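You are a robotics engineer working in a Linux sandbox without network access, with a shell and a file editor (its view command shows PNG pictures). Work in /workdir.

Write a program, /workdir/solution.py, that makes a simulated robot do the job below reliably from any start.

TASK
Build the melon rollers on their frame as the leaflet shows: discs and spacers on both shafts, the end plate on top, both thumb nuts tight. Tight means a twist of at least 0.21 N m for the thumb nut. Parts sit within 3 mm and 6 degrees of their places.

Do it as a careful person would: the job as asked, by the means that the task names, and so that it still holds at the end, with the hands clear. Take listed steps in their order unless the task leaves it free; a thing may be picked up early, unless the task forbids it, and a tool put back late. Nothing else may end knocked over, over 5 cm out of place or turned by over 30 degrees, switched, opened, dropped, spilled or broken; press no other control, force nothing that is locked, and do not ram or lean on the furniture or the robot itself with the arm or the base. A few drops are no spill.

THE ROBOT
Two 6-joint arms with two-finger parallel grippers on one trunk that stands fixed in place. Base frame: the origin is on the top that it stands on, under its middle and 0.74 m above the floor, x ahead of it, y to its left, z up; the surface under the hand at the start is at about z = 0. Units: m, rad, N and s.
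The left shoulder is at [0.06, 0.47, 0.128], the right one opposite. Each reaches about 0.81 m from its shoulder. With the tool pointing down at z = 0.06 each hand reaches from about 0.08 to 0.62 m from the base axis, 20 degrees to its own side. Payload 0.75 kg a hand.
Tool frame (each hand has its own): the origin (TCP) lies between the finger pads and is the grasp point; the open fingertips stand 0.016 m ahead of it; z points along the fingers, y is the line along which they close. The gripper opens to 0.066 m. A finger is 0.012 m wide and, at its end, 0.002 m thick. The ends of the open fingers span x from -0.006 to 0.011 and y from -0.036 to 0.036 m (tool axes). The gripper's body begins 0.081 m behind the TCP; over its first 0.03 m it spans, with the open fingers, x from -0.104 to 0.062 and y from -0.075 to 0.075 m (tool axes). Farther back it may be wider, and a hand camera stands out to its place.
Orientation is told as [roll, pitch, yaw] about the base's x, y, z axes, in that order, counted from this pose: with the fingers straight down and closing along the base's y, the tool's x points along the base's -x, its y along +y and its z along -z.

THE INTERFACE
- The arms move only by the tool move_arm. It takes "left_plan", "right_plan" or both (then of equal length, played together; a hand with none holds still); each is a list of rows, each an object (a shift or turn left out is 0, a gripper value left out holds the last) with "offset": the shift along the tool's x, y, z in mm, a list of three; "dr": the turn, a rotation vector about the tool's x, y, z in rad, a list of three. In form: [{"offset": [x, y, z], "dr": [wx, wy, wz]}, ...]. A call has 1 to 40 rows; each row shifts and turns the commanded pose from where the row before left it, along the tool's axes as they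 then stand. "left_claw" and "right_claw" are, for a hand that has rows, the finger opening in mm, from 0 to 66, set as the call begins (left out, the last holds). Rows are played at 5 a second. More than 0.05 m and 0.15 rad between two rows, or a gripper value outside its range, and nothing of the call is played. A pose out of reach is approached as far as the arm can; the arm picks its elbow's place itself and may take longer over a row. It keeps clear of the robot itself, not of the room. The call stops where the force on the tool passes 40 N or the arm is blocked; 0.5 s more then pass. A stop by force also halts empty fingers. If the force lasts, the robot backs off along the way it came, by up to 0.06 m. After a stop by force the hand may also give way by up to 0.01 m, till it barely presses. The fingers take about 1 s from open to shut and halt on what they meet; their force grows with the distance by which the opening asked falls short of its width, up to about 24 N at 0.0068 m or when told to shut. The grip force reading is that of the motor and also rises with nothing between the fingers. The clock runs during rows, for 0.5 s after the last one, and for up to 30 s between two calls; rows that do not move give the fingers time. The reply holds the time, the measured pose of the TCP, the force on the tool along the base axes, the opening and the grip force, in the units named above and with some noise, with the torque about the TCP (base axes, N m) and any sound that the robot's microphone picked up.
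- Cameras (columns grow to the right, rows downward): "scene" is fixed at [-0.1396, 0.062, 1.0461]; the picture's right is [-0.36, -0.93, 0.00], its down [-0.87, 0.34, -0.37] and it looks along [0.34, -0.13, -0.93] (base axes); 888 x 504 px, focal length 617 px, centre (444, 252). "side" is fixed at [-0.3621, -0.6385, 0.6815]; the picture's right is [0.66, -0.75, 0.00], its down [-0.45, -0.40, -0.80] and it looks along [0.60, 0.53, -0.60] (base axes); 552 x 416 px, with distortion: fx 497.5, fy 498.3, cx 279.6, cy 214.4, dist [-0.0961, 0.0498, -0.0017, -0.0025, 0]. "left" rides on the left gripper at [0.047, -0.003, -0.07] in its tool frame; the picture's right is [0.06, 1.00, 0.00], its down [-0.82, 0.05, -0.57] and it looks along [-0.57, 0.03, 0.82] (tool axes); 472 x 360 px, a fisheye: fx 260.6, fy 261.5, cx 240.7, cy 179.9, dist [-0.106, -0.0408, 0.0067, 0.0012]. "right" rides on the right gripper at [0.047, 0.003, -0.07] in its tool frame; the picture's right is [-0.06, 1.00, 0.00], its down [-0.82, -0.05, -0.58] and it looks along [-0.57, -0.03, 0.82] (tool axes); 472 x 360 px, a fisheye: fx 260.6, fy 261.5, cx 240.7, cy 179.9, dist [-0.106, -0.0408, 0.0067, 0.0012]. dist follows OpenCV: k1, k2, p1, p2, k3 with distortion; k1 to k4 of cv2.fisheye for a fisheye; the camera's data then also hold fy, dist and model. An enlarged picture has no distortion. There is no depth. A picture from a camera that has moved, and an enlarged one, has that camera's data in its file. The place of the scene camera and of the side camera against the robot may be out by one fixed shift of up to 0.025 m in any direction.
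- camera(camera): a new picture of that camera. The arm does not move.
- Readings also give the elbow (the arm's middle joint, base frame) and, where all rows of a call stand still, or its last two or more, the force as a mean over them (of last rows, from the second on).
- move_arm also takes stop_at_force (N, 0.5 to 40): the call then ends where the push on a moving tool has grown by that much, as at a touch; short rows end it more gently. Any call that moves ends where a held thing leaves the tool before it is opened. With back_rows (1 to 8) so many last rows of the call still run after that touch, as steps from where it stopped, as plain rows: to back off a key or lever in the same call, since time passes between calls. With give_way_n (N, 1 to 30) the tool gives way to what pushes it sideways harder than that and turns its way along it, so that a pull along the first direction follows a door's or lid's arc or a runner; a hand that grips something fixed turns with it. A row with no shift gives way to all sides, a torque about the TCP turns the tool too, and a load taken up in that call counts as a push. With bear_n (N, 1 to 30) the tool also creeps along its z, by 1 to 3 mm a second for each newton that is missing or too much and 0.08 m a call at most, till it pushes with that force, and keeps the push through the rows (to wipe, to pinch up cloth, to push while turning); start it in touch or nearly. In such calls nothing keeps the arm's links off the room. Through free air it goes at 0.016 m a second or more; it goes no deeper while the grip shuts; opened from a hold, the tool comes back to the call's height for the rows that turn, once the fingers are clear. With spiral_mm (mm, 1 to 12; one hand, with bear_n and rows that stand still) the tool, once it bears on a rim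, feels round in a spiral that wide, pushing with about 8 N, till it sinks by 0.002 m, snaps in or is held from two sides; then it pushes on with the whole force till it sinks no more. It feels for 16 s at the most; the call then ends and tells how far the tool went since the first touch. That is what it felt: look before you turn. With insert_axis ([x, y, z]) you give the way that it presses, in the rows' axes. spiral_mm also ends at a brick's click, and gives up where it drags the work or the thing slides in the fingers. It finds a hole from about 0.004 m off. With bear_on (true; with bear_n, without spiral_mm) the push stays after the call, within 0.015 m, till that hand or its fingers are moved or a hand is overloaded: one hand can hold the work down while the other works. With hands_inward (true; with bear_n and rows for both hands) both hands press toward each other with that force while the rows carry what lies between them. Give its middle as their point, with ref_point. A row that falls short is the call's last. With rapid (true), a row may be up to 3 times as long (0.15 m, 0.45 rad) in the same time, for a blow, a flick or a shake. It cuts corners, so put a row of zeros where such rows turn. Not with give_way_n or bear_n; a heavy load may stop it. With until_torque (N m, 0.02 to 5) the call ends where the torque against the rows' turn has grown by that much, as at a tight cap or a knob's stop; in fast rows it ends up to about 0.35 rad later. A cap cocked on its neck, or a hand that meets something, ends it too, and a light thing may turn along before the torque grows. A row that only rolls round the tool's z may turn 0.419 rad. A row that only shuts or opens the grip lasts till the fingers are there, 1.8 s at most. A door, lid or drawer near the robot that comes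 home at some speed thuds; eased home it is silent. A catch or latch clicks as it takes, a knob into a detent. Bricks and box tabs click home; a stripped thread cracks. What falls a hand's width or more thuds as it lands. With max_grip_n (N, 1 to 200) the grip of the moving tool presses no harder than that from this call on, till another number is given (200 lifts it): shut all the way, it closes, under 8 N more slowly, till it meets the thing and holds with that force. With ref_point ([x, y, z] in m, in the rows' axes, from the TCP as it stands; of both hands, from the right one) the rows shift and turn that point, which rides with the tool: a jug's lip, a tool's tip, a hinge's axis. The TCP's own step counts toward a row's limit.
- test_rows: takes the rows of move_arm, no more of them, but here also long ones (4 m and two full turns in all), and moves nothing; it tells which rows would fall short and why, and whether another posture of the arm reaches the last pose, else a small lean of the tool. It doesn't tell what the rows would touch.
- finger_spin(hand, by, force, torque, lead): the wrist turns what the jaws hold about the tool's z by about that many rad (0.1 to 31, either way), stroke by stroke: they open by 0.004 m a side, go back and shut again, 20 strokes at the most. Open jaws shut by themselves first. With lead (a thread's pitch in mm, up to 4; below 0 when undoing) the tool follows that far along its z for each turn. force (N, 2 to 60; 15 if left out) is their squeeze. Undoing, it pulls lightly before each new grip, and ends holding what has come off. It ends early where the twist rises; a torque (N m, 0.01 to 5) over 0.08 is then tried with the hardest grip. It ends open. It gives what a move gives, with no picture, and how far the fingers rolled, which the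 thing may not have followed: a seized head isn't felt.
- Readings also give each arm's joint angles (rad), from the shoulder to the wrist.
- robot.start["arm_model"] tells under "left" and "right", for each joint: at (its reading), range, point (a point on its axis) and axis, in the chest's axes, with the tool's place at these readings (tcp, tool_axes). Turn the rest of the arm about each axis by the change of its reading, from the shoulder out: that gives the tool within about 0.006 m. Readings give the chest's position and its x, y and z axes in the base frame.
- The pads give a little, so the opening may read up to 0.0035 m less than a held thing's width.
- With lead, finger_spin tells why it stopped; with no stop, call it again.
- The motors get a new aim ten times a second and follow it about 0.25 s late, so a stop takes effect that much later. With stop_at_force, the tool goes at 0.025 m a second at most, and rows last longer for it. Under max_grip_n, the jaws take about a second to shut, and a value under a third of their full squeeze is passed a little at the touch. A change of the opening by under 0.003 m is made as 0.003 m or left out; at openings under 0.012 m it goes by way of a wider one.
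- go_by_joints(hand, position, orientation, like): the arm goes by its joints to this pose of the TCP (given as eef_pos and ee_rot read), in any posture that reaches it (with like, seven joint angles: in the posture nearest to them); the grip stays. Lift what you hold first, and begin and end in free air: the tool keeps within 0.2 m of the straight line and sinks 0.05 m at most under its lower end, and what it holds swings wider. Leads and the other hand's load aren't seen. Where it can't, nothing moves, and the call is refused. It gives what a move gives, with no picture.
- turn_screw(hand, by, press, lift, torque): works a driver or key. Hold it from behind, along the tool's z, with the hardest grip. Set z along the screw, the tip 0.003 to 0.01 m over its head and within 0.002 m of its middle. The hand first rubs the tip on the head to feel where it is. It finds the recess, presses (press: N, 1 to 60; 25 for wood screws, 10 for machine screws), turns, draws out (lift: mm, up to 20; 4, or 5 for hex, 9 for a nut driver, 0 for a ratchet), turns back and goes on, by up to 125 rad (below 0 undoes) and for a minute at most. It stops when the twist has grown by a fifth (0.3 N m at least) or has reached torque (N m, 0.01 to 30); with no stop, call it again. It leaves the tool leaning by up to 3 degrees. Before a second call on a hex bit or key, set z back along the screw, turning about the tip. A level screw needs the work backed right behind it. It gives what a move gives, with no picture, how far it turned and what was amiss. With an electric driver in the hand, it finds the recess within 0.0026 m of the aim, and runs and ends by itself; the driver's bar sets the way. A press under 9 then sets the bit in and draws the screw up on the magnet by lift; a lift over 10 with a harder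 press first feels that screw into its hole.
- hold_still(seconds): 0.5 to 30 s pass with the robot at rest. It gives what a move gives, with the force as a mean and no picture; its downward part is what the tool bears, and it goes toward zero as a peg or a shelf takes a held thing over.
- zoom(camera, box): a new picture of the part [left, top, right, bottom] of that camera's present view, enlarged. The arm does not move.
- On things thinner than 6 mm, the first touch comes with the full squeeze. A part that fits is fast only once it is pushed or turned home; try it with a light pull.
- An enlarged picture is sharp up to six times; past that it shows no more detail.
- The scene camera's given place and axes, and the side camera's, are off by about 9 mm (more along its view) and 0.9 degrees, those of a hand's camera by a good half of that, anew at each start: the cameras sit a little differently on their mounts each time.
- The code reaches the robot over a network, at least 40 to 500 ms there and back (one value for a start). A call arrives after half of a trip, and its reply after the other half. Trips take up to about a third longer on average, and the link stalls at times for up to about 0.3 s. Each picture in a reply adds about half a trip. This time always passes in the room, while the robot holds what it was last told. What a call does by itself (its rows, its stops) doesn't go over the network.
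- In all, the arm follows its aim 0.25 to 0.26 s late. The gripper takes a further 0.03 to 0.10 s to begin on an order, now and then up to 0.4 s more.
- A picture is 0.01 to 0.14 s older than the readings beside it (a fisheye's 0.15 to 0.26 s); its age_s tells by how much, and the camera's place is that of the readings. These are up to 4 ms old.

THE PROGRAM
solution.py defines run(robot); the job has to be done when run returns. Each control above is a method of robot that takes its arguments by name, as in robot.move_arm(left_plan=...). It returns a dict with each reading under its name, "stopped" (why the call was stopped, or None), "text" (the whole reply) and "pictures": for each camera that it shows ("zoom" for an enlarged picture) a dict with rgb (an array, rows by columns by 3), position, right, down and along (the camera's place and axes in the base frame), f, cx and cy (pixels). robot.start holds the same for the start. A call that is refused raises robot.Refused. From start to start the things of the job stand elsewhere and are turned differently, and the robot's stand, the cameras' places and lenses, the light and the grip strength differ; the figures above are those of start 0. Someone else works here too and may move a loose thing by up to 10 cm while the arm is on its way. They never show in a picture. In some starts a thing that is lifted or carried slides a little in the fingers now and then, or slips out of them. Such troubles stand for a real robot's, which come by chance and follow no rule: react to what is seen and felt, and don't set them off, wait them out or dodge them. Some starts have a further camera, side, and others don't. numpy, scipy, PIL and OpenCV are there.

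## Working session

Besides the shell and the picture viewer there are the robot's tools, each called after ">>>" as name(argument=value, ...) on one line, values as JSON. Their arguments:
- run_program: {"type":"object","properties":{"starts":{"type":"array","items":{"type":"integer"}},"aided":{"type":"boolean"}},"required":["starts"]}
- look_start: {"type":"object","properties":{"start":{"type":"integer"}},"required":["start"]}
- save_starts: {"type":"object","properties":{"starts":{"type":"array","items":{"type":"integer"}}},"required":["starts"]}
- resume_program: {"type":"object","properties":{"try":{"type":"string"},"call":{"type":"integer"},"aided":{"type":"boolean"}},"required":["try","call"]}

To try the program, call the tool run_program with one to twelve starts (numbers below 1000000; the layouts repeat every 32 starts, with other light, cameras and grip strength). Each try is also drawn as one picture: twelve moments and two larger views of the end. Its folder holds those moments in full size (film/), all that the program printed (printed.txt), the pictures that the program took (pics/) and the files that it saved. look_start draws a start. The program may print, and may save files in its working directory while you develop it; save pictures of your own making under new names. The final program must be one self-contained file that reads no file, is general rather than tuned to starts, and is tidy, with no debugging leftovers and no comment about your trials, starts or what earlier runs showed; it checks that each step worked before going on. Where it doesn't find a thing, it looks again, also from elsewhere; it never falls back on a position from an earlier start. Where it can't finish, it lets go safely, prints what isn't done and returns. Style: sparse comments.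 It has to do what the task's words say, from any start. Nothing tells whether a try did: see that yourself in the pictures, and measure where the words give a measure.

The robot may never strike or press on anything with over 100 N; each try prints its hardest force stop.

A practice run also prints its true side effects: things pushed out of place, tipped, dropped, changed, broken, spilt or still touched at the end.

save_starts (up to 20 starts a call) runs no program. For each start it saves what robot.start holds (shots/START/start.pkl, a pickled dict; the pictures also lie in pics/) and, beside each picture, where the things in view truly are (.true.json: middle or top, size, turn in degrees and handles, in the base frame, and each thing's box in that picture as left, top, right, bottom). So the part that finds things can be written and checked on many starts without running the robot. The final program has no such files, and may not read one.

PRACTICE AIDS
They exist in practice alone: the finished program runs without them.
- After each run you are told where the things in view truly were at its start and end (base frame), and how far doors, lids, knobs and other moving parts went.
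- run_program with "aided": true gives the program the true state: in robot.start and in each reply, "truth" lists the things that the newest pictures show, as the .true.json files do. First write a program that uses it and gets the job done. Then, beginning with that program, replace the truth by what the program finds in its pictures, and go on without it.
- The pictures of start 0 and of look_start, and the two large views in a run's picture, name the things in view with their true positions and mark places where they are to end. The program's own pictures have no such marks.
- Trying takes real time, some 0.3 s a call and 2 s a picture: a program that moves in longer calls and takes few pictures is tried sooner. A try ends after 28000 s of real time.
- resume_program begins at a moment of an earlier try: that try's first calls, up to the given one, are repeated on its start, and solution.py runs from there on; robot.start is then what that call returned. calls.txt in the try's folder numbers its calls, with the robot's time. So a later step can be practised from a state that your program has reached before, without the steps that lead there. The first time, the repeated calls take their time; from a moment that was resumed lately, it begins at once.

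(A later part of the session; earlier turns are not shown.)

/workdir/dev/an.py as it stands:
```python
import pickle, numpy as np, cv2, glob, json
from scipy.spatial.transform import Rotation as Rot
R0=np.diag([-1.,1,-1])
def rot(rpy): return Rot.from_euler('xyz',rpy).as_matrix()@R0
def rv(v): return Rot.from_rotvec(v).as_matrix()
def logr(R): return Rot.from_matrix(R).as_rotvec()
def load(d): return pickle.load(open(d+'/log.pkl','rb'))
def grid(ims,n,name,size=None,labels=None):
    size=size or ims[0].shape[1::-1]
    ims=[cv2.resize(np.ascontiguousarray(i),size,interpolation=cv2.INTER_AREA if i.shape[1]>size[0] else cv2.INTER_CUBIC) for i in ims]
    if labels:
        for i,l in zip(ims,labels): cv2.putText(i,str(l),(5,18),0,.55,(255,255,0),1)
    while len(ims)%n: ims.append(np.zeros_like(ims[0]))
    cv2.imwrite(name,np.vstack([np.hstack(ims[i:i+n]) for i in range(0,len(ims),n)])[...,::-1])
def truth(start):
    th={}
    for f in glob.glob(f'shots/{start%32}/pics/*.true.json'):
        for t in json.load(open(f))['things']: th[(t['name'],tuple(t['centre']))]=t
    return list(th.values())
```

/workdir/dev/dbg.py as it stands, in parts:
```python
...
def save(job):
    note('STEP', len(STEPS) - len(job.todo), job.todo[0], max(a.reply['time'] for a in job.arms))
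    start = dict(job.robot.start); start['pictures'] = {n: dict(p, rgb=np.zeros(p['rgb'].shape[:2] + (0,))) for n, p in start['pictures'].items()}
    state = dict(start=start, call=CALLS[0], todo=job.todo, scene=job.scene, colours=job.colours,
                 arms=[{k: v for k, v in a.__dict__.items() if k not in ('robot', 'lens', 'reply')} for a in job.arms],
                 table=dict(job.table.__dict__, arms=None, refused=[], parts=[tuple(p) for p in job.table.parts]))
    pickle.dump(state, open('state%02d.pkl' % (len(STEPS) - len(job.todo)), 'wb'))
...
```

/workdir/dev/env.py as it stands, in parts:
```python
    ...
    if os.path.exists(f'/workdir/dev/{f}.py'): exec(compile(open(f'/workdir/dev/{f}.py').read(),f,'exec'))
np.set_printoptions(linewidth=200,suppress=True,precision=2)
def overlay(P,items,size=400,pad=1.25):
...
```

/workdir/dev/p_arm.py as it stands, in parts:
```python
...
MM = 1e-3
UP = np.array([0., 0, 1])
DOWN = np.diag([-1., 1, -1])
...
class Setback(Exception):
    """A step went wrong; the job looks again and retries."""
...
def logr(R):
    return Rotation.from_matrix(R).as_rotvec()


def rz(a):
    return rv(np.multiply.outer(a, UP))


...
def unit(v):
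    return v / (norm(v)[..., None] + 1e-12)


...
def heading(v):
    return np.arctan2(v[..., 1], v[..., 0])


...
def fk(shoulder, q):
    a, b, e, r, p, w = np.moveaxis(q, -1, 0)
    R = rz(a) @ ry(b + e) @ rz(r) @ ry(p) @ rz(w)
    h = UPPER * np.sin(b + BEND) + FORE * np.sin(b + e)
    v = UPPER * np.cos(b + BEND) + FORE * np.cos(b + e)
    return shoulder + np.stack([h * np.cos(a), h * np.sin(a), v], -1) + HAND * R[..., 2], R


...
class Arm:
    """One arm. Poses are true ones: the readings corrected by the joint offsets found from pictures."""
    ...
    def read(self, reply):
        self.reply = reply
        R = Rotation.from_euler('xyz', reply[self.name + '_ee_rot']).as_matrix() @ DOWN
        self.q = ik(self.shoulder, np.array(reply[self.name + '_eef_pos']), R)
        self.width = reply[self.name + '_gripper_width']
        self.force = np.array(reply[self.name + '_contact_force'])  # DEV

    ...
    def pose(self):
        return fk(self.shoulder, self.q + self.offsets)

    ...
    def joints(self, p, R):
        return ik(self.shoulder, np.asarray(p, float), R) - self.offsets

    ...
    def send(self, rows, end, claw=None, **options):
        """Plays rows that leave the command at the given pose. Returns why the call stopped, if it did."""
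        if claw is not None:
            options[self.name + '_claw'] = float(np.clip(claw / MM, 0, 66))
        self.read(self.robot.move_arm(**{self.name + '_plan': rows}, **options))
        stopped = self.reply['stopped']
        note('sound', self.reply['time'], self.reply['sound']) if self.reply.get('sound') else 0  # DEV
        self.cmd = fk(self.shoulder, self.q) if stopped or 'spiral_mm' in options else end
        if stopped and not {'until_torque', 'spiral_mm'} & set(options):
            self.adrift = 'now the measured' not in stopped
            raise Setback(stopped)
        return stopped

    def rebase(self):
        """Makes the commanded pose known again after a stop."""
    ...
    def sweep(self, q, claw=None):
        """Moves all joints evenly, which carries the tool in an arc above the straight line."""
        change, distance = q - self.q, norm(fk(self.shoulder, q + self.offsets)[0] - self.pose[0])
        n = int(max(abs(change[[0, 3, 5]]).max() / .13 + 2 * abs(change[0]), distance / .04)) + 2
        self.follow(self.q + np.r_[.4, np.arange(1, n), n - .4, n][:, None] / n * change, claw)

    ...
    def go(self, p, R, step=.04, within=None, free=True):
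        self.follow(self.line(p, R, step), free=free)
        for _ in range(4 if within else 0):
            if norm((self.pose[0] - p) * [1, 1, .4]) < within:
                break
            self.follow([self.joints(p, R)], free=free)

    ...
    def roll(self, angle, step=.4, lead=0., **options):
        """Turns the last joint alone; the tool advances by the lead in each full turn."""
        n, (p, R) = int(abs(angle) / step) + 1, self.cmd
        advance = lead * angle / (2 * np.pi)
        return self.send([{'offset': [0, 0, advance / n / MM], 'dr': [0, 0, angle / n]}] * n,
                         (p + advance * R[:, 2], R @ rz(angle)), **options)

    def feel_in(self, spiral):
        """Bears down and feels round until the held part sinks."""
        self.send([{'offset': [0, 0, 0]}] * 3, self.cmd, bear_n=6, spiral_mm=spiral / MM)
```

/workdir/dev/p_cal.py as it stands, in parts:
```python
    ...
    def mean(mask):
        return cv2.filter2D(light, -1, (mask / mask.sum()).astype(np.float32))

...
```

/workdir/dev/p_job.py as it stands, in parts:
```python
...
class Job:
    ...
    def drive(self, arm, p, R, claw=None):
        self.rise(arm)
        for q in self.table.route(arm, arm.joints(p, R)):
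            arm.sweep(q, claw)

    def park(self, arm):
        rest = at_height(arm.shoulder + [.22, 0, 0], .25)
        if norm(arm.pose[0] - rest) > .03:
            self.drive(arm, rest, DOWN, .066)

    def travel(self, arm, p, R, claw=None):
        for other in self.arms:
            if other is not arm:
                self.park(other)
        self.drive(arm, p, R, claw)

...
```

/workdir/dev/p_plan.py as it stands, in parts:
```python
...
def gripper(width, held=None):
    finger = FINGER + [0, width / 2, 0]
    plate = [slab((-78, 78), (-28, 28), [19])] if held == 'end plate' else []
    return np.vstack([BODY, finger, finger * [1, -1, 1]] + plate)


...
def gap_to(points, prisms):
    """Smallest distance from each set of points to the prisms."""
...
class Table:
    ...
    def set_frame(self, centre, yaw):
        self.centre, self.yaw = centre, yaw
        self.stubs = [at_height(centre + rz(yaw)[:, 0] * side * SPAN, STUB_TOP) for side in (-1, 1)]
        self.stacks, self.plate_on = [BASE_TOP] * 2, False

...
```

View /workdir/tmp/a.png

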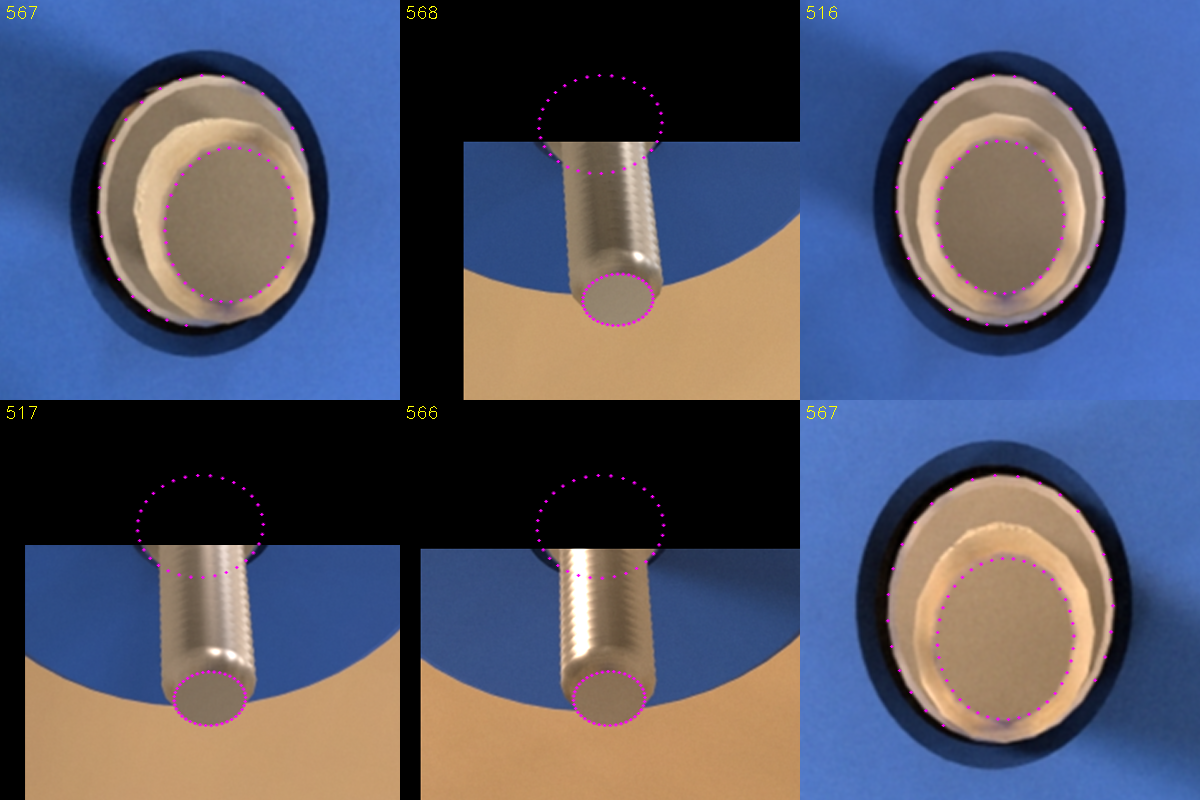

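```bash
cd /workdir; cat > dev/e9.py <<'E'

def note(*a): pass
def run(robot):
    np.set_printoptions(linewidth=200, suppress=True, precision=1)
    job = Job(robot); t = job.table
    t.set_frame(np.array([.2, 0, .012]), 1.5)
    rng = np.random.default_rng(int(robot.start['left_eef_pos'][0] * 1e4))
    out = {}
    for arm in job.arms:
        s = np.sign(arm.shoulder[1])
        for trial in range(15):
            mode = 'ABC'[trial % 3]
            if mode == 'A':
                edge = np.array([rng.uniform(.15, .24), rng.uniform(-.05, .05), .205]); R = rz(rng.uniform(-.5, .5) + s * rng.choice([0, -1.5])) @ DOWN
            job.travel(arm, np.array([rng.uniform(.15, .35), s * rng.uniform(.1, .3), .25]), rz(rng.uniform(-1, 1)) @ DOWN)
            arm.sweep(arm.joints(edge + .015 * UP - .04 * R[:, 0], R))
            c0 = CALLS[0]
            if mode == 'A':
                arm.go(edge + .007 * UP, R, within=.5 * MM)
                arm.go(edge - .001 * UP, R, step=.004, free=False)
            elif mode == 'B':
                arm.go(edge + .024 * UP, R)
                bias = np.zeros(3)
                for h in (.017, .011, .005, -.001):
                    arm.go(edge + h * UP + bias, R, step=.003, free=False)
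                    bias += .7 * (edge - arm.pose[0]) * [1, 1, 0]
            else:
                arm.go(edge + .024 * UP, R)
                for h in (.017, .011, .005, -.001):
                    arm.go(edge + h * UP, R, step=.003)
            e = (arm.pose[0] - edge + .001 * UP) * 1e3
            u = unit((edge - arm.shoulder) * [1, 1, 0])
            out.setdefault(mode, []).append((e @ u, np.cross(u, e)[2], e[2]))
    for m, v in out.items():
        v = np.array(v); print(m, 'radial', v[:, 0], 'tang', v[:, 1], 'z', v[:, 2], 'rms %.2f' % np.sqrt((v[:, :2] ** 2).sum(1).mean()))
    A, B = np.array([.3, -.25, .25]), np.array([.22, -.05, .28])
    def lap(tag):
        r = []
        for p in (B, A):
            arm.go(p, DOWN, free=False); r.append((arm.pose[0] - p) * 1e3); r.append(logr(arm.pose[1] @ DOWN.T) * 1e3)
        print(tag, *r)
    arm.go(A, DOWN); lap('first'); lap('again')
    arm.rebase(); lap('rebased')
    arm.rebase(); lap('rebased')
    arm.feel_in(.002); print(arm.reply['stopped'], arm.pose[0]); lap('spiral')
    arm.rebase(); lap('rebased')
    print(arm.roll(-2, until_torque=.02)); lap('torque')
    arm.rebase(); lap('rebased')
CALLS = [0]
E
cd dev; cat p_arm.py p_see.py p_cal.py p_plan.py p_job.py e9.py > ../solution.py
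```

```text
(no output)
```

>>> run_program(starts=[1,2])

```text
start 1: the program crashed; ended at 453 s after 212 calls; force stops 1, the hardest at 55 N; side effects: none; picture: runs/022_start1/film.png
truly, at the start (base frame, m): large disc middle [0.351, -0.216, 0.009], turned -160.0 degrees; large disc middle [0.098, 0.08, 0.009], turned 72.0 degrees; medium disc middle [0.147, -0.284, 0.009], turned -140.0 degrees; medium disc middle [0.428, 0.269, 0.009], turned 22.0 degrees; small disc middle [0.399, 0.06, 0.009], turned -180.0 degrees; small disc middle [0.254, -0.292, 0.009], turned 139.0 degrees; spacer sleeve middle [0.305, 0.281, 0.01], turned -53.0 degrees; spacer sleeve middle [0.209, 0.273, 0.01], turned -176.0 degrees; small disc middle [0.301, -0.09, 0.009], turned 78.0 degrees; small disc middle [0.171, -0.185, 0.009], turned -21.0 degrees; medium disc middle [0.11, 0.283, 0.009], turned -61.0 degrees; medium disc middle [0.211, -0.425, 0.009], turned -149.0 degrees; large disc middle [0.191, 0.37, 0.009], turned 23.0 degrees; large disc middle [0.355, -0.423, 0.009], turned 70.0 degrees; end plate middle [0.287, 0.156, 0.006], turned -94.0 degrees; thumb nut middle [0.447, -0.019, 0.009], turned 27.0 degrees
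truly, at the end (base frame, m): large disc middle [0.351, -0.216, 0.009], turned -160.0 degrees; large disc middle [0.098, 0.08, 0.009], turned 72.0 degrees; medium disc middle [0.147, -0.284, 0.009], turned -140.0 degrees; medium disc middle [0.428, 0.269, 0.009], turned 22.0 degrees; small disc middle [0.399, 0.06, 0.009], turned -180.0 degrees; small disc middle [0.254, -0.292, 0.009], turned 139.0 degrees; spacer sleeve middle [0.305, 0.281, 0.01], turned -53.0 degrees; spacer sleeve middle [0.209, 0.273, 0.01], turned -176.0 degrees; small disc middle [0.301, -0.09, 0.009], turned 78.0 degrees; small disc middle [0.171, -0.185, 0.009], turned -21.0 degrees; medium disc middle [0.11, 0.283, 0.009], turned -61.0 degrees; medium disc middle [0.211, -0.425, 0.009], turned -149.0 degrees; large disc middle [0.191, 0.37, 0.009], turned 23.0 degrees; large disc middle [0.355, -0.423, 0.009], turned 70.0 degrees; end plate middle [0.287, 0.156, 0.006], turned -94.0 degrees; thumb nut middle [0.447, -0.019, 0.009], turned 27.0 degrees
Traceback (most recent call last):
  File "solution.py", line 1200, in run
    job.travel(arm, np.array([rng.uniform(.15, .35), s * rng.uniform(.1, .3), .25]), rz(rng.uniform(-1, 1)) @ DOWN)
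    ~~~~~~~~~~^^^^^^^^^^^^^^^^^^^^^^^^^^^^^^^^^^^^^^^^^^^^^^^^^^^^^^^^^^^^^^^^^^^^^^^^^^^^^^^^^^^^^^^^^^^^^^^^^^^^^
  File "solution.py", line 807, in travel
    self.drive(arm, p, R, claw)
    ~~~~~~~~~~^^^^^^^^^^^^^^^^^
  File "solution.py", line 796, in drive
    arm.sweep(q, claw)
    ~~~~~~~~~^^^^^^^^^
  File "solution.py", line 205, in sweep
    self.follow(self.q + np.r_[.4, np.arange(1, n), n - .4, n][:, None] / n * change, claw)
    ~~~~~~~~~~~^^^^^^^^^^^^^^^^^^^^^^^^^^^^^^^^^^^^^^^^^^^^^^^^^^^^^^^^^^^^^^^^^^^^^^^^^^^^
  File "solution.py", line 197, in follow
    self.send([row for row, _ in rows[i:i + 40]], rows[i:i + 40][-1][1], claw)
    ~~~~~~~~~^^^^^^^^^^^^^^^^^^^^^^^^^^^^^^^^^^^^^^^^^^^^^^^^^^^^^^^^^^^^^^^^^
  File "solution.py", line 166, in send
    raise Setback(stopped)
<run_path>.Setback: stopped in row 4 (right hand): the force on the tool passed its limit at 55 N (the readings are from after the stop); the commanded pose is now the measured one

start 2: the program crashed; ended at 60 s after 24 calls; force stops 0; side effects: none; picture: runs/022_start2/film.png
truly, at the start (base frame, m): large disc middle [0.409, -0.089, 0.009], turned -130.0 degrees; large disc middle [0.377, 0.399, 0.009], turned -109.0 degrees; medium disc middle [0.232, -0.099, 0.009], turned -90.0 degrees; medium disc middle [0.464, 0.333, 0.009], turned 27.0 degrees; small disc middle [0.327, 0.019, 0.009], turned -96.0 degrees; small disc middle [0.23, -0.235, 0.009], turned -53.0 degrees; spacer sleeve middle [0.032, 0.239, 0.01], turned -41.0 degrees; spacer sleeve middle [0.213, 0.49, 0.01], turned -97.0 degrees; small disc middle [0.146, -0.066, 0.009], turned -9.0 degrees; small disc middle [0.132, 0.134, 0.009], turned -37.0 degrees; medium disc middle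 [0.259, 0.279, 0.009], turned 148.0 degrees; medium disc middle [0.308, -0.188, 0.009], turned 38.0 degrees; large disc middle [0.232, 0.426, 0.009], turned 94.0 degrees; large disc middle [0.119, 0.024, 0.009], turned 127.0 degrees; end plate middle [0.359, 0.146, 0.006], turned -108.0 degrees; thumb nut middle [0.449, 0.183, 0.009], turned 103.0 degrees
truly, at the end (base frame, m): large disc middle [0.409, -0.089, 0.009], turned -130.0 degrees; large disc middle [0.377, 0.399, 0.009], turned -109.0 degrees; medium disc middle [0.232, -0.099, 0.009], turned -90.0 degrees; medium disc middle [0.464, 0.333, 0.009], turned 27.0 degrees; small disc middle [0.327, 0.019, 0.009], turned -96.0 degrees; small disc middle [0.23, -0.235, 0.009], turned -53.0 degrees; spacer sleeve middle [0.032, 0.239, 0.01], turned -41.0 degrees; spacer sleeve middle [0.213, 0.49, 0.01], turned -97.0 degrees; small disc middle [0.146, -0.066, 0.009], turned -9.0 degrees; small disc middle [0.132, 0.134, 0.009], turned -37.0 degrees; medium disc middle [0.259, 0.279, 0.009], turned 148.0 degrees; medium disc middle [0.308, -0.188, 0.009], turned 38.0 degrees; large disc middle [0.232, 0.426, 0.009], turned 94.0 degrees; large disc middle [0.119, 0.024, 0.009], turned 127.0 degrees; end plate middle [0.359, 0.146, 0.006], turned -108.0 degrees; thumb nut middle [0.449, 0.183, 0.009], turned 103.0 degrees
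Traceback (most recent call last):
  File "solution.py", line 1200, in run
    job.travel(arm, np.array([rng.uniform(.15, .35), s * rng.uniform(.1, .3), .25]), rz(rng.uniform(-1, 1)) @ DOWN)
    ~~~~~~~~~~^^^^^^^^^^^^^^^^^^^^^^^^^^^^^^^^^^^^^^^^^^^^^^^^^^^^^^^^^^^^^^^^^^^^^^^^^^^^^^^^^^^^^^^^^^^^^^^^^^^^^
  File "solution.py", line 807, in travel
    self.drive(arm, p, R, claw)
    ~~~~~~~~~~^^^^^^^^^^^^^^^^^
  File "solution.py", line 796, in drive
    arm.sweep(q, claw)
    ~~~~~~~~~^^^^^^^^^
  File "solution.py", line 205, in sweep
    self.follow(self.q + np.r_[.4, np.arange(1, n), n - .4, n][:, None] / n * change, claw)
    ~~~~~~~~~~~^^^^^^^^^^^^^^^^^^^^^^^^^^^^^^^^^^^^^^^^^^^^^^^^^^^^^^^^^^^^^^^^^^^^^^^^^^^^
  File "solution.py", line 197, in follow
    self.send([row for row, _ in rows[i:i + 40]], rows[i:i + 40][-1][1], claw)
    ~~~~~~~~~^^^^^^^^^^^^^^^^^^^^^^^^^^^^^^^^^^^^^^^^^^^^^^^^^^^^^^^^^^^^^^^^^
  File "solution.py", line 166, in send
    raise Setback(stopped)
<run_path>.Setback: stopped in row 12 (left hand): the arm was blocked; the commanded pose is now the measured one
```

```bash
cd /workdir; ls runs/022_start1/film runs/022_start2/film; tail -4 runs/022_start1/calls.txt runs/022_start2/calls.txt; python - <<'E'
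from PIL import Image
import glob
ims=[Image.open(sorted(glob.glob(f'/workdir/runs/022_start{s}/film/*'))[-1]) for s in (1,2)]
w,h=ims[0].size; o=Image.new('RGB',(2*w,h)); [o.paste(i,(k*w,0)) for k,i in enumerate(ims)]; o.save('/workdir/tmp/a.png'); print(w,h)
E
```

```text
runs/022_start1/film:
00_0s.png
01_24s.png
02_51s.png
03_70s.png
04_97s.png
05_124s.png
06_159s.png
07_201s.png
08_252s.png
09_298s.png
10_371s.png
11_453s.png

runs/022_start2/film:
00_0s.png
01_8s.png
02_14s.png
03_20s.png
04_25s.png
05_32s.png
06_32s.png
07_38s.png
08_46s.png
09_52s.png
10_60s.png
11_60s.png
640 400tail: option used in invalid context -- 4
```

View /workdir/tmp/a.png

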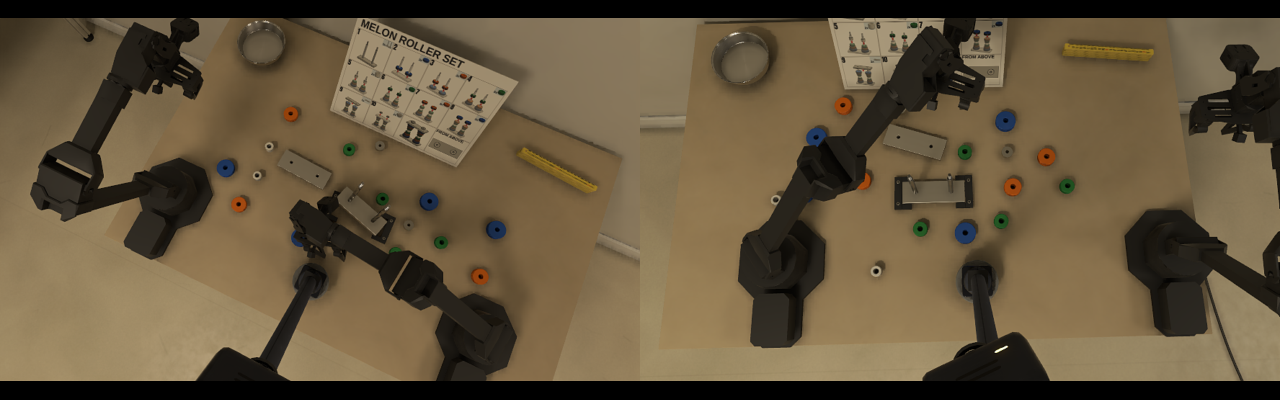

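```bash
cd /workdir; python - <<'E'
s=open('dev/p_arm.py').read()
s=s.replace("""        self.cmd = fk(self.shoulder, self.q) if stopped or 'spiral_mm' in options else end
        if stopped and not {'until_torque', 'spiral_mm'} & set(options):
            self.adrift = 'now the measured' not in stopped
            raise Setback(stopped)
        return stopped
""","""        self.cmd = fk(self.shoulder, self.q) if stopped or 'spiral_mm' in options else end
        short = [self.reply[key] for key in self.reply if 'out of reach' in key]
        if short or stopped and not {'until_torque', 'spiral_mm'} & set(options):
            self.adrift = True
            raise Setback(stopped or short[0])
        return stopped
""")
open('dev/p_arm.py','w').write(s)
s=open('dev/e9.py').read()
a=s.index("            job.travel(arm, np.array([rng"); b=s.index("            e = (arm.pose[0]")
body=s[a:b]
s=s[:a]+"            try:\n"+''.join('    '+l+'\n' for l in body.split('\n')[:-1])+"""            except Setback as e:
                print('SETBACK', arm.name, trial, edge, np.degrees(heading(R @ DOWN[0])), str(e)[:150], arm.pose[0] * 1e3, arm.q); arm.rebase(); continue
"""+s[b:]
s=s.replace("    out = {}\n","""    out = {}
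    follow = Arm.follow
    def watch(self, path, *a, **k):
        follow(self, path, *a, **k)
        d = np.array(path)[-1] - self.q
        if abs(d).max() > .03: print('FAR', self.name, self.reply['time'], d * 100, self.q, [k for k in self.reply if 'hand' in k])
    Arm.follow = watch
""").replace("precision=1","precision=2")
open('dev/e9.py','w').write(s)
E
cd dev; cat p_arm.py p_see.py p_cal.py p_plan.py p_job.py e9.py > ../solution.py
```

```text
(no output)
```

>>> run_program(starts=[1,2])

```text
start 1: the program ran to its end; ended at 534 s after 243 calls; force stops 2, the hardest at 40 N; side effects: none; picture: runs/023_start1/film.png
truly, at the start (base frame, m): large disc middle [0.351, -0.216, 0.009], turned -160.0 degrees; large disc middle [0.098, 0.08, 0.009], turned 72.0 degrees; medium disc middle [0.147, -0.284, 0.009], turned -140.0 degrees; medium disc middle [0.428, 0.269, 0.009], turned 22.0 degrees; small disc middle [0.399, 0.06, 0.009], turned -180.0 degrees; small disc middle [0.254, -0.292, 0.009], turned 139.0 degrees; spacer sleeve middle [0.305, 0.281, 0.01], turned -53.0 degrees; spacer sleeve middle [0.209, 0.273, 0.01], turned -176.0 degrees; small disc middle [0.301, -0.09, 0.009], turned 78.0 degrees; small disc middle [0.171, -0.185, 0.009], turned -21.0 degrees; medium disc middle [0.11, 0.283, 0.009], turned -61.0 degrees; medium disc middle [0.211, -0.425, 0.009], turned -149.0 degrees; large disc middle [0.191, 0.37, 0.009], turned 23.0 degrees; large disc middle [0.355, -0.423, 0.009], turned 70.0 degrees; end plate middle [0.287, 0.156, 0.006], turned -94.0 degrees; thumb nut middle [0.447, -0.019, 0.009], turned 27.0 degrees
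truly, at the end (base frame, m): large disc middle [0.351, -0.216, 0.009], turned -160.0 degrees; large disc middle [0.098, 0.08, 0.009], turned 72.0 degrees; medium disc middle [0.147, -0.284, 0.009], turned -140.0 degrees; medium disc middle [0.428, 0.269, 0.009], turned 22.0 degrees; small disc middle [0.399, 0.06, 0.009], turned -180.0 degrees; small disc middle [0.254, -0.292, 0.009], turned 139.0 degrees; spacer sleeve middle [0.305, 0.281, 0.01], turned -53.0 degrees; spacer sleeve middle [0.209, 0.273, 0.01], turned -176.0 degrees; small disc middle [0.301, -0.09, 0.009], turned 78.0 degrees; small disc middle [0.171, -0.185, 0.009], turned -21.0 degrees; medium disc middle [0.11, 0.283, 0.009], turned -61.0 degrees; medium disc middle [0.211, -0.425, 0.009], turned -149.0 degrees; large disc middle [0.191, 0.37, 0.009], turned 23.0 degrees; large disc middle [0.355, -0.423, 0.009], turned 70.0 degrees; end plate middle [0.287, 0.156, 0.006], turned -94.0 degrees; thumb nut middle [0.447, -0.019, 0.009], turned 27.0 degrees
8.77  7.33  0.21 -7.32 -0.1 ] [ 1.05  0.24  1.23 -0.    1.76  0.09] []
FAR right 408.6 [-0.05  1.72 -6.46  0.26 -0.14 -0.15] [ 1.18  0.88  0.26 -0.    2.05  1.08] []
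FAR right 410.0 [ 0.01  0.13 -7.11  0.29  1.15  0.34] [ 1.24  0.87  0.27 -0.    2.07  1.14] []
FAR right 413.1 [ -0.     4.47 -18.07   0.18   6.43  -0.4 ] [ 1.24  0.83  0.38 -0.    2.    1.15] []
FAR right 416.3 [ -0.01   1.98 -13.25   0.07   3.49   0.26] [ 1.24  0.87  0.33 -0.    2.03  1.14] []
FAR right 419.4 [ -0.18  -2.05 -10.01   0.15   0.37  -0.24] [ 1.24  0.92  0.3  -0.    2.05  1.14] []
FAR right 423.2 [  0.06   1.71 -12.62   0.03   1.68  -0.14] [ 1.24  0.89  0.32 -0.    2.03  1.14] []
FAR right 424.4 [-0.01 -0.07 -4.82  0.27 -2.68  0.07] [ 1.24  0.93  0.24 -0.    2.14  1.14] []
FAR right 427.7 [  0.21 -10.69   9.3   -0.04  -8.94   0.08] [ 0.6  -0.06  1.59  0.    1.71  1.49] []
FAR right 434.1 [-0.3  -7.16  8.42  0.02 -7.59 -0.36] [ 1.18  0.65  0.66 -0.    1.89  0.11] []
FAR right 435.5 [ 0.15 -7.01  6.18  0.15 -5.93  0.1 ] [ 1.18  0.45  1.04 -0.    1.72  0.11] []
FAR right 436.9 [-0.24 -5.06  4.19  0.33 -4.1  -0.37] [ 1.19  0.43  1.06 -0.    1.7   0.12] []
FAR right 438.2 [-0.23 -3.26  2.68 -0.16 -2.72  0.37] [1.19 0.41 1.08 0.   1.69 0.11] []
FAR right 439.4 [-0.04 -2.93  3.04  0.24 -2.45  0.1 ] [ 1.19  0.41  1.07 -0.    1.68  0.11] []
A radial [-1.13  0.44 -0.71  1.14  0.32  1.05  3.56  1.04 -4.35  1.81] tang [-0.67  0.89 -0.19 -0.08 -0.21 -0.03  0.76 -0.46  0.51  0.16] z [ -2.4   1.6   0.1  -1.7  -0.2 -10.7   5.7   1.7  -7.2  -3.1] rms 2.07
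B radial [-0.62  0.36  0.62 -0.29 -1.04  0.23 -0.32 -1.17] tang [-1.04 -1.17  0.77 -0.18  0.65  0.52 -0.39  0.04] z [ 0.8 -1.6  4.4 -1.4  2.5  5.   3.   2.2] rms 0.97
C radial [-0.22  0.55 -0.67 -0.01  0.16  0.07 -0.2  -8.17 -0.51] tang [ 0.62  0.55  0.64 -0.28 -0.98 -1.05  0.78 -0.36 -0.78] z [ -1.7  -0.4   1.   -1.  -18.5   2.6  -1.6 -24.7   1.5] rms 2.84
first [ 1.5 -1.4  0.9] [ 2.  2. -0.] [ 1.4 -0.4 -2.1] [ 0.01  4.   -3.  ]
again [ 0.5 -1.5 -1.2] [ 0.  4. -2.] [ 0.5 -2.3 -1.6] [4. 0. 2.]
rebased [ 0.4 -1.3  1.2] [2. 3. 2.] [ 0.1 -0.7 -1.2] [-0.  3.  0.]
rebased [-0.5 -0.6 -0.5] [-2.  2.  0.] [-0.1 -0.7  0. ] [ 2.  2. -2.]
None [ 0.3  -0.25  0.18]
spiral [-2.2 -0.6  0.8] [ 0. -5.  2.] [-0.4 -0.1  0.7] [ 5.01 -6.99  3.02]
rebased [-0.9 -1.4 -0.3] [-3.   -0.01  4.  ] [-0.6 -2.3  1.4] [3. 0. 0.]
None
torque [ 0.7 -1.7  1.6] [-2.  2.  1.] [ 0.6 -1.6  0.2] [ 2.  2. -4.]
rebased [-1.4 -0.4  0.4] [ 0.01  4.   -4.  ] [-0.2  0.1 -0.4] [ 0.  2. -2.]

start 2: the program ran to its end; ended at 547 s after 237 calls; force stops 0; side effects: none; picture: runs/023_start2/film.png
truly, at the start (base frame, m): large disc middle [0.409, -0.089, 0.009], turned -130.0 degrees; large disc middle [0.377, 0.399, 0.009], turned -109.0 degrees; medium disc middle [0.232, -0.099, 0.009], turned -90.0 degrees; medium disc middle [0.464, 0.333, 0.009], turned 27.0 degrees; small disc middle [0.327, 0.019, 0.009], turned -96.0 degrees; small disc middle [0.23, -0.235, 0.009], turned -53.0 degrees; spacer sleeve middle [0.032, 0.239, 0.01], turned -41.0 degrees; spacer sleeve middle [0.213, 0.49, 0.01], turned -97.0 degrees; small disc middle [0.146, -0.066, 0.009], turned -9.0 degrees; small disc middle [0.132, 0.134, 0.009], turned -37.0 degrees; medium disc middle [0.259, 0.279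, 0.009], turned 148.0 degrees; medium disc middle [0.308, -0.188, 0.009], turned 38.0 degrees; large disc middle [0.232, 0.426, 0.009], turned 94.0 degrees; large disc middle [0.119, 0.024, 0.009], turned 127.0 degrees; end plate middle [0.359, 0.146, 0.006], turned -108.0 degrees; thumb nut middle [0.449, 0.183, 0.009], turned 103.0 degrees
truly, at the end (base frame, m): large disc middle [0.409, -0.089, 0.009], turned -130.0 degrees; large disc middle [0.377, 0.399, 0.009], turned -109.0 degrees; medium disc middle [0.232, -0.099, 0.009], turned -90.0 degrees; medium disc middle [0.464, 0.333, 0.009], turned 27.0 degrees; small disc middle [0.327, 0.019, 0.009], turned -96.0 degrees; small disc middle [0.23, -0.235, 0.009], turned -53.0 degrees; spacer sleeve middle [0.032, 0.239, 0.01], turned -41.0 degrees; spacer sleeve middle [0.213, 0.49, 0.01], turned -97.0 degrees; small disc middle [0.146, -0.066, 0.009], turned -9.0 degrees; small disc middle [0.132, 0.134, 0.009], turned -37.0 degrees; medium disc middle [0.259, 0.279, 0.009], turned 148.0 degrees; medium disc middle [0.308, -0.188, 0.009], turned 38.0 degrees; large disc middle [0.232, 0.426, 0.009], turned 94.0 degrees; large disc middle [0.119, 0.024, 0.009], turned 127.0 degrees; end plate middle [0.359, 0.146, 0.006], turned -108.0 degrees; thumb nut middle [0.449, 0.183, 0.009], turned 103.0 degrees
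 []
FAR left 54.6 [-0.02 -3.42  5.02 -0.01 -4.64  0.01] [-1.27  0.9   0.22  0.    2.05  0.17] []
FAR left 57.8 [-0.31 -4.6   5.28  0.07 -5.01 -0.6 ] [-0.95 -0.09  1.6  -0.    1.68 -0.6 ] []
FAR left 61.3 [ 0.09 -0.7   4.09 -0.01 -2.85  0.65] [-1.25  0.74  0.43  0.    1.97  0.36] []
FAR left 163.0 [-0.08  1.85 -4.19  0.43  1.95 -0.09] [-1.31  0.86  0.24 -0.    2.05  0.41] []
FAR left 197.0 [ 0.29  2.49 -4.25 -0.21  1.84 -0.22] [-1.32  0.85  0.24  0.    2.05  0.41] []
FAR left 226.9 [-0.14 -5.19 10.76  0.13 -5.29 -0.35] [-1.41  0.85  0.24 -0.    2.05  0.39] []
FAR right 305.7 [ 0.27  5.41 -8.36 -0.09  4.07  0.12] [ 1.25  0.83  0.28  0.    2.02 -0.25] []
FAR right 321.8 [-0.29  3.39 -5.77  0.16  2.62 -0.12] [ 1.26  0.85  0.25 -0.    2.04 -0.25] []
FAR right 336.3 [ -0.11   4.94 -12.6    0.25   5.96  -0.12] [ 1.25  0.83  0.32 -0.    2.   -0.25] []
FAR right 392.7 [ 0.09  5.29 -7.87 -0.15  3.82 -0.24] [1.37 0.84 0.27 0.   2.01 0.14] []
FAR right 411.0 [ 0.17  5.06 -9.85 -0.04  4.49  0.08] [1.36 0.85 0.29 0.   2.   0.14] []
FAR right 421.7 [ 0.43 -2.26  3.23 -0.37 -1.69  0.7 ] [0.89 0.17 1.28 0.   1.7  0.99] []
FAR right 425.0 [-0.18  2.3  -3.89 -0.22  1.62 -0.75] [1.37 0.87 0.23 0.   2.03 0.14] []
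FAR right 426.3 [-0.16 -8.57 12.58 -0.19 -6.52  0.09] [1.38 0.88 0.2  0.   2.09 0.15] []
A radial [-1.84 -0.72  0.44  0.39  1.22 -0.17  0.2   0.06  0.23 -0.04] tang [ 0.75 -0.63 -0.01 -0.2  -0.22 -1.34 -0.23  0.28  0.61  0.15] z [ 0.4  1.6  1.  -0.7 -0.3 -1.6  2.4 -1.7  3.2 -2.6] rms 0.96
B radial [ 0.86  0.22  0.   -0.07  0.31 -1.06 -0.84  0.45  1.41  0.33] tang [ 0.01 -0.13 -0.1   0.35 -1.77 -0.27 -0.28  0.11 -0.17  0.34] z [-9.   0.2 -0.6  0.2 -0.3  1.   1.2 -2.  -7.6 -2.4] rms 0.93
C radial [-3.19 -0.33  0.52  0.27 -0.59 -0.21 -0.27  0.52  1.68  1.14] tang [ 0.12 -0.46  0.28  0.46  0.44  0.02 -0.4  -0.08 -0.02 -0.49] z [-4.8  0.7 -0.4 -2.2  1.3  0.4  1.4  1.1  0.6 -1.5] rms 1.29
first [-0.9 -1.7  0.9] [-2. -0.  2.] [-2.4 -2.   0.8] [2. 0. 2.]
again [-0.8 -0.8  0.7] [-2. -2.  2.] [ 0.8 -2.  -0.8] [ 0. -0.  2.]
rebased [-1.1 -0.1 -1.5] [-2.  2.  0.] [-0.3  0.4 -1.4] [ 2. -2.  0.]
rebased [ 0.6  1.5 -0.2] [-2.  4.  0.] [ 0.2  0.1 -1.5] [ 2.  1. -0.]
None [ 0.3  -0.25  0.18]
spiral [0.  0.6 0.3] [ 5.   -5.    0.01] [-0.1  0.1 -0.1] [ 5.01 -4.99  4.01]
rebased [-1.4  1.2 -0.9] [-3.  2. -1.] [-2.2  1.9 -1.4] [ 0. -0. -0.]
None
torque [-0.4  0.2 -1.6] [-5.    2.01 -3.99] [-1.7  0.1 -2.4] [-2. -0.  2.]
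rebased [ 0.3  0.5 -1.5] [-4. -0.  2.] [-0.3  0.2 -2.3] [-0. -2. -2.]
```

```bash
cd /workdir; cat > dev/e10.py <<'E'

def note(*a): pass
def run(robot):
    import re, pickle
    job = Job(robot); t = job.table
    t.set_frame(np.array([.2, 0, .012]), 1.5)
    arm = job.arms[0]; job.park(job.arms[1]); out = []
    for ang in (45, 135):
        u = rz(np.radians(ang))[:, 0]
        for yaw in range(0, 360, 30):
            R = rz(np.radians(yaw)) @ DOWN
            if abs(arm.joints(.2 * u + .2 * UP, R)[5]) > 2.8: continue
            job.drive(arm, .21 * u + .22 * UP, R)
            for z in (.02, .06, .1, .14, .19):
                p0, R0 = arm.cmd
                rows = [{'offset': (R0.T @ (.21 * u + z * UP - p0) / MM).tolist(), 'dr': logr(R0.T @ R).tolist()}] + [{'offset': (R.T @ u * -4).tolist()}] * 39
                v = robot.test_rows(left_plan=rows).get('left hand would fall short', 'row 41 x')
                k = int(re.findall(r'\d+', v)[0]); r = .21 - .004 * (k - 1)
                pts = r * u + z * UP + gripper(.066) @ R.T
                out.append((ang, yaw, z, r, float(gap_to(pts, t.robot[:2])), 'body' in v))
            print(ang, yaw, [(round(o[3] * 1e3), round(o[4] * 1e3), int(o[5])) for o in out[-5:]])
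E
cd dev; cat p_arm.py p_see.py p_cal.py p_plan.py p_job.py e10.py > ../solution.py
```

```text
(no output)
```

>>> run_program(starts=[1])

```text
start 1: the program ran to its end; ended at 88 s after 131 calls; force stops 0; side effects: none; picture: runs/024_start1/film.png
truly, at the start (base frame, m): large disc middle [0.351, -0.216, 0.009], turned -160.0 degrees; large disc middle [0.098, 0.08, 0.009], turned 72.0 degrees; medium disc middle [0.147, -0.284, 0.009], turned -140.0 degrees; medium disc middle [0.428, 0.269, 0.009], turned 22.0 degrees; small disc middle [0.399, 0.06, 0.009], turned -180.0 degrees; small disc middle [0.254, -0.292, 0.009], turned 139.0 degrees; spacer sleeve middle [0.305, 0.281, 0.01], turned -53.0 degrees; spacer sleeve middle [0.209, 0.273, 0.01], turned -176.0 degrees; small disc middle [0.301, -0.09, 0.009], turned 78.0 degrees; small disc middle [0.171, -0.185, 0.009], turned -21.0 degrees; medium disc middle [0.11, 0.283, 0.009], turned -61.0 degrees; medium disc middle [0.211, -0.425, 0.009], turned -149.0 degrees; large disc middle [0.191, 0.37, 0.009], turned 23.0 degrees; large disc middle [0.355, -0.423, 0.009], turned 70.0 degrees; end plate middle [0.287, 0.156, 0.006], turned -94.0 degrees; thumb nut middle [0.447, -0.019, 0.009], turned 27.0 degrees
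truly, at the end (base frame, m): large disc middle [0.351, -0.216, 0.009], turned -160.0 degrees; large disc middle [0.098, 0.08, 0.009], turned 72.0 degrees; medium disc middle [0.147, -0.284, 0.009], turned -140.0 degrees; medium disc middle [0.428, 0.269, 0.009], turned 22.0 degrees; small disc middle [0.399, 0.06, 0.009], turned -180.0 degrees; small disc middle [0.254, -0.292, 0.009], turned 139.0 degrees; spacer sleeve middle [0.305, 0.281, 0.01], turned -53.0 degrees; spacer sleeve middle [0.209, 0.273, 0.01], turned -176.0 degrees; small disc middle [0.301, -0.09, 0.009], turned 78.0 degrees; small disc middle [0.171, -0.185, 0.009], turned -21.0 degrees; medium disc middle [0.11, 0.283, 0.009], turned -61.0 degrees; medium disc middle [0.211, -0.425, 0.009], turned -149.0 degrees; large disc middle [0.191, 0.37, 0.009], turned 23.0 degrees; large disc middle [0.355, -0.423, 0.009], turned 70.0 degrees; end plate middle [0.287, 0.156, 0.006], turned -94.0 degrees; thumb nut middle [0.447, -0.019, 0.009], turned 27.0 degrees
45 0 [(90, -5, 1), (74, -10, 1), (54, -19, 1), (50, -23, 0), (50, -23, 0)]
45 30 [(82, -10, 1), (66, -24, 1), (54, -27, 1), (50, -27, 0), (50, -27, 0)]
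45 60 [(78, -14, 1), (62, -25, 1), (50, -27, 0), (50, -27, 0), (50, -27, 0)]
45 150 [(106, -5, 1), (90, -17, 1), (66, -26, 1), (54, -26, 1), (50, -27, 0)]
45 180 [(94, -5, 1), (70, -10, 1), (58, -18, 1), (58, -18, 1), (54, -19, 1)]
45 210 [(122, -17, 1), (110, -24, 1), (98, -28, 1), (86, -28, 1), (74, -24, 1)]
45 240 [(110, -24, 1), (86, -28, 1), (50, -23, 0), (50, -23, 0), (50, -23, 0)]
45 270 [(94, -5, 1), (70, -10, 1), (58, -18, 1), (54, -19, 1), (50, -23, 0)]
45 300 [(106, -5, 1), (86, -20, 1), (70, -23, 1), (58, -27, 1), (50, -27, 0)]
45 330 [(106, -5, 1), (86, -20, 1), (70, -23, 1), (54, -24, 1), (50, -27, 0)]
135 0 [(94, -5, 1), (90, 4, 1), (106, 15, 1), (118, 24, 1), (126, 31, 1)]
135 30 [(106, -5, 1), (106, -3, 1), (114, 4, 1), (122, 12, 1), (126, 16, 1)]
135 90 [(94, -5, 1), (78, -8, 1), (86, 1, 1), (98, 10, 1), (106, 15, 1)]
135 120 [(86, -6, 1), (90, -2, 1), (98, 6, 1), (106, 14, 1), (90, -2, 1)]
135 150 [(82, -10, 1), (78, -14, 1), (78, -14, 1), (86, -6, 1), (98, 6, 1)]
135 180 [(94, -5, 1), (82, -4, 1), (98, 10, 1), (114, 21, 1), (126, 31, 1)]
135 210 [(106, -5, 1), (106, -3, 1), (114, 4, 1), (122, 12, 1), (130, 20, 1)]
135 240 [(110, -4, 1), (102, -7, 1), (98, -11, 1), (98, -11, 1), (110, 0, 1)]
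135 270 [(94, -5, 1), (102, 10, 1), (122, 27, 1), (138, 41, 1), (158, 59, 1)]
135 300 [(142, 2, 1), (150, 10, 1), (158, 18, 1), (162, 22, 1), (174, 34, 1)]
135 330 [(126, -13, 1), (118, -20, 1), (82, -28, 1), (90, -24, 1), (106, -23, 1)]
```

```bash
cd /workdir; cat > tmp/t21.py <<'E'
exec(open('/workdir/dev/env.py').read())
import ast
D=[]
for l in open('runs/024_start1/printed.txt'):
    a,y,r=l.split(' ',2)
    for z,(rr,g,b) in zip((.02,.06,.1,.14,.19),ast.literal_eval(r)):
        if b: D.append((rr*1e-3*rz(np.radians(float(a)))[:,0]+z*UP+gripper(.066)@(rz(np.radians(float(y)))@DOWN).T,a,y,z))
def gaps(x):
    out=[]
    for pts,*_ in D:
        post=np.hypot(pts[:,0]-x[0]+x[1]*pts[:,2],pts[:,1])-x[2]
        foot=np.maximum(np.hypot(pts[:,0]-x[5],pts[:,1])-x[3],pts[:,2]-x[4])
        out.append(np.minimum(post,foot).min())
    return np.array(out)
for x0 in ([0,.3,.03,.05,.07,0],[0,.2,.02,.045,.04,0]):
    r=least_squares(gaps,x0,loss='soft_l1',f_scale=.003); print(r.x*1e3,r.cost)
print((gaps(r.x)*1e3).round().astype(int))
E
python tmp/t21.py
```

```text
[ 24.22 315.09  16.98  49.19  63.85  -2.83] 0.0003451528031921757
[ 23.65 312.39  17.03  58.18  41.38  -0.04] 0.0003376274141430862
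[ -3   3  10   3  -2  -3   0   2  -1   3  -1   4  -1   3   2   2  -1   1   0  -1   0   1  -4   1  -1   3  -6  -6  -1   3   3   4  -1   3   1   2  -1  -3  -5  -6  -4  -1   0   1   3  -1  -1   3   5
   3  -2   5   0   2   4  -3   2  -3   1  -3  -4  -1  -9  -8 -10  -4  -1   0   1   3   2   0  -9  -4   1   2  -1  -1   0  -1  -3   2   3   5   2   6  -2   1  -1   1   3]
```

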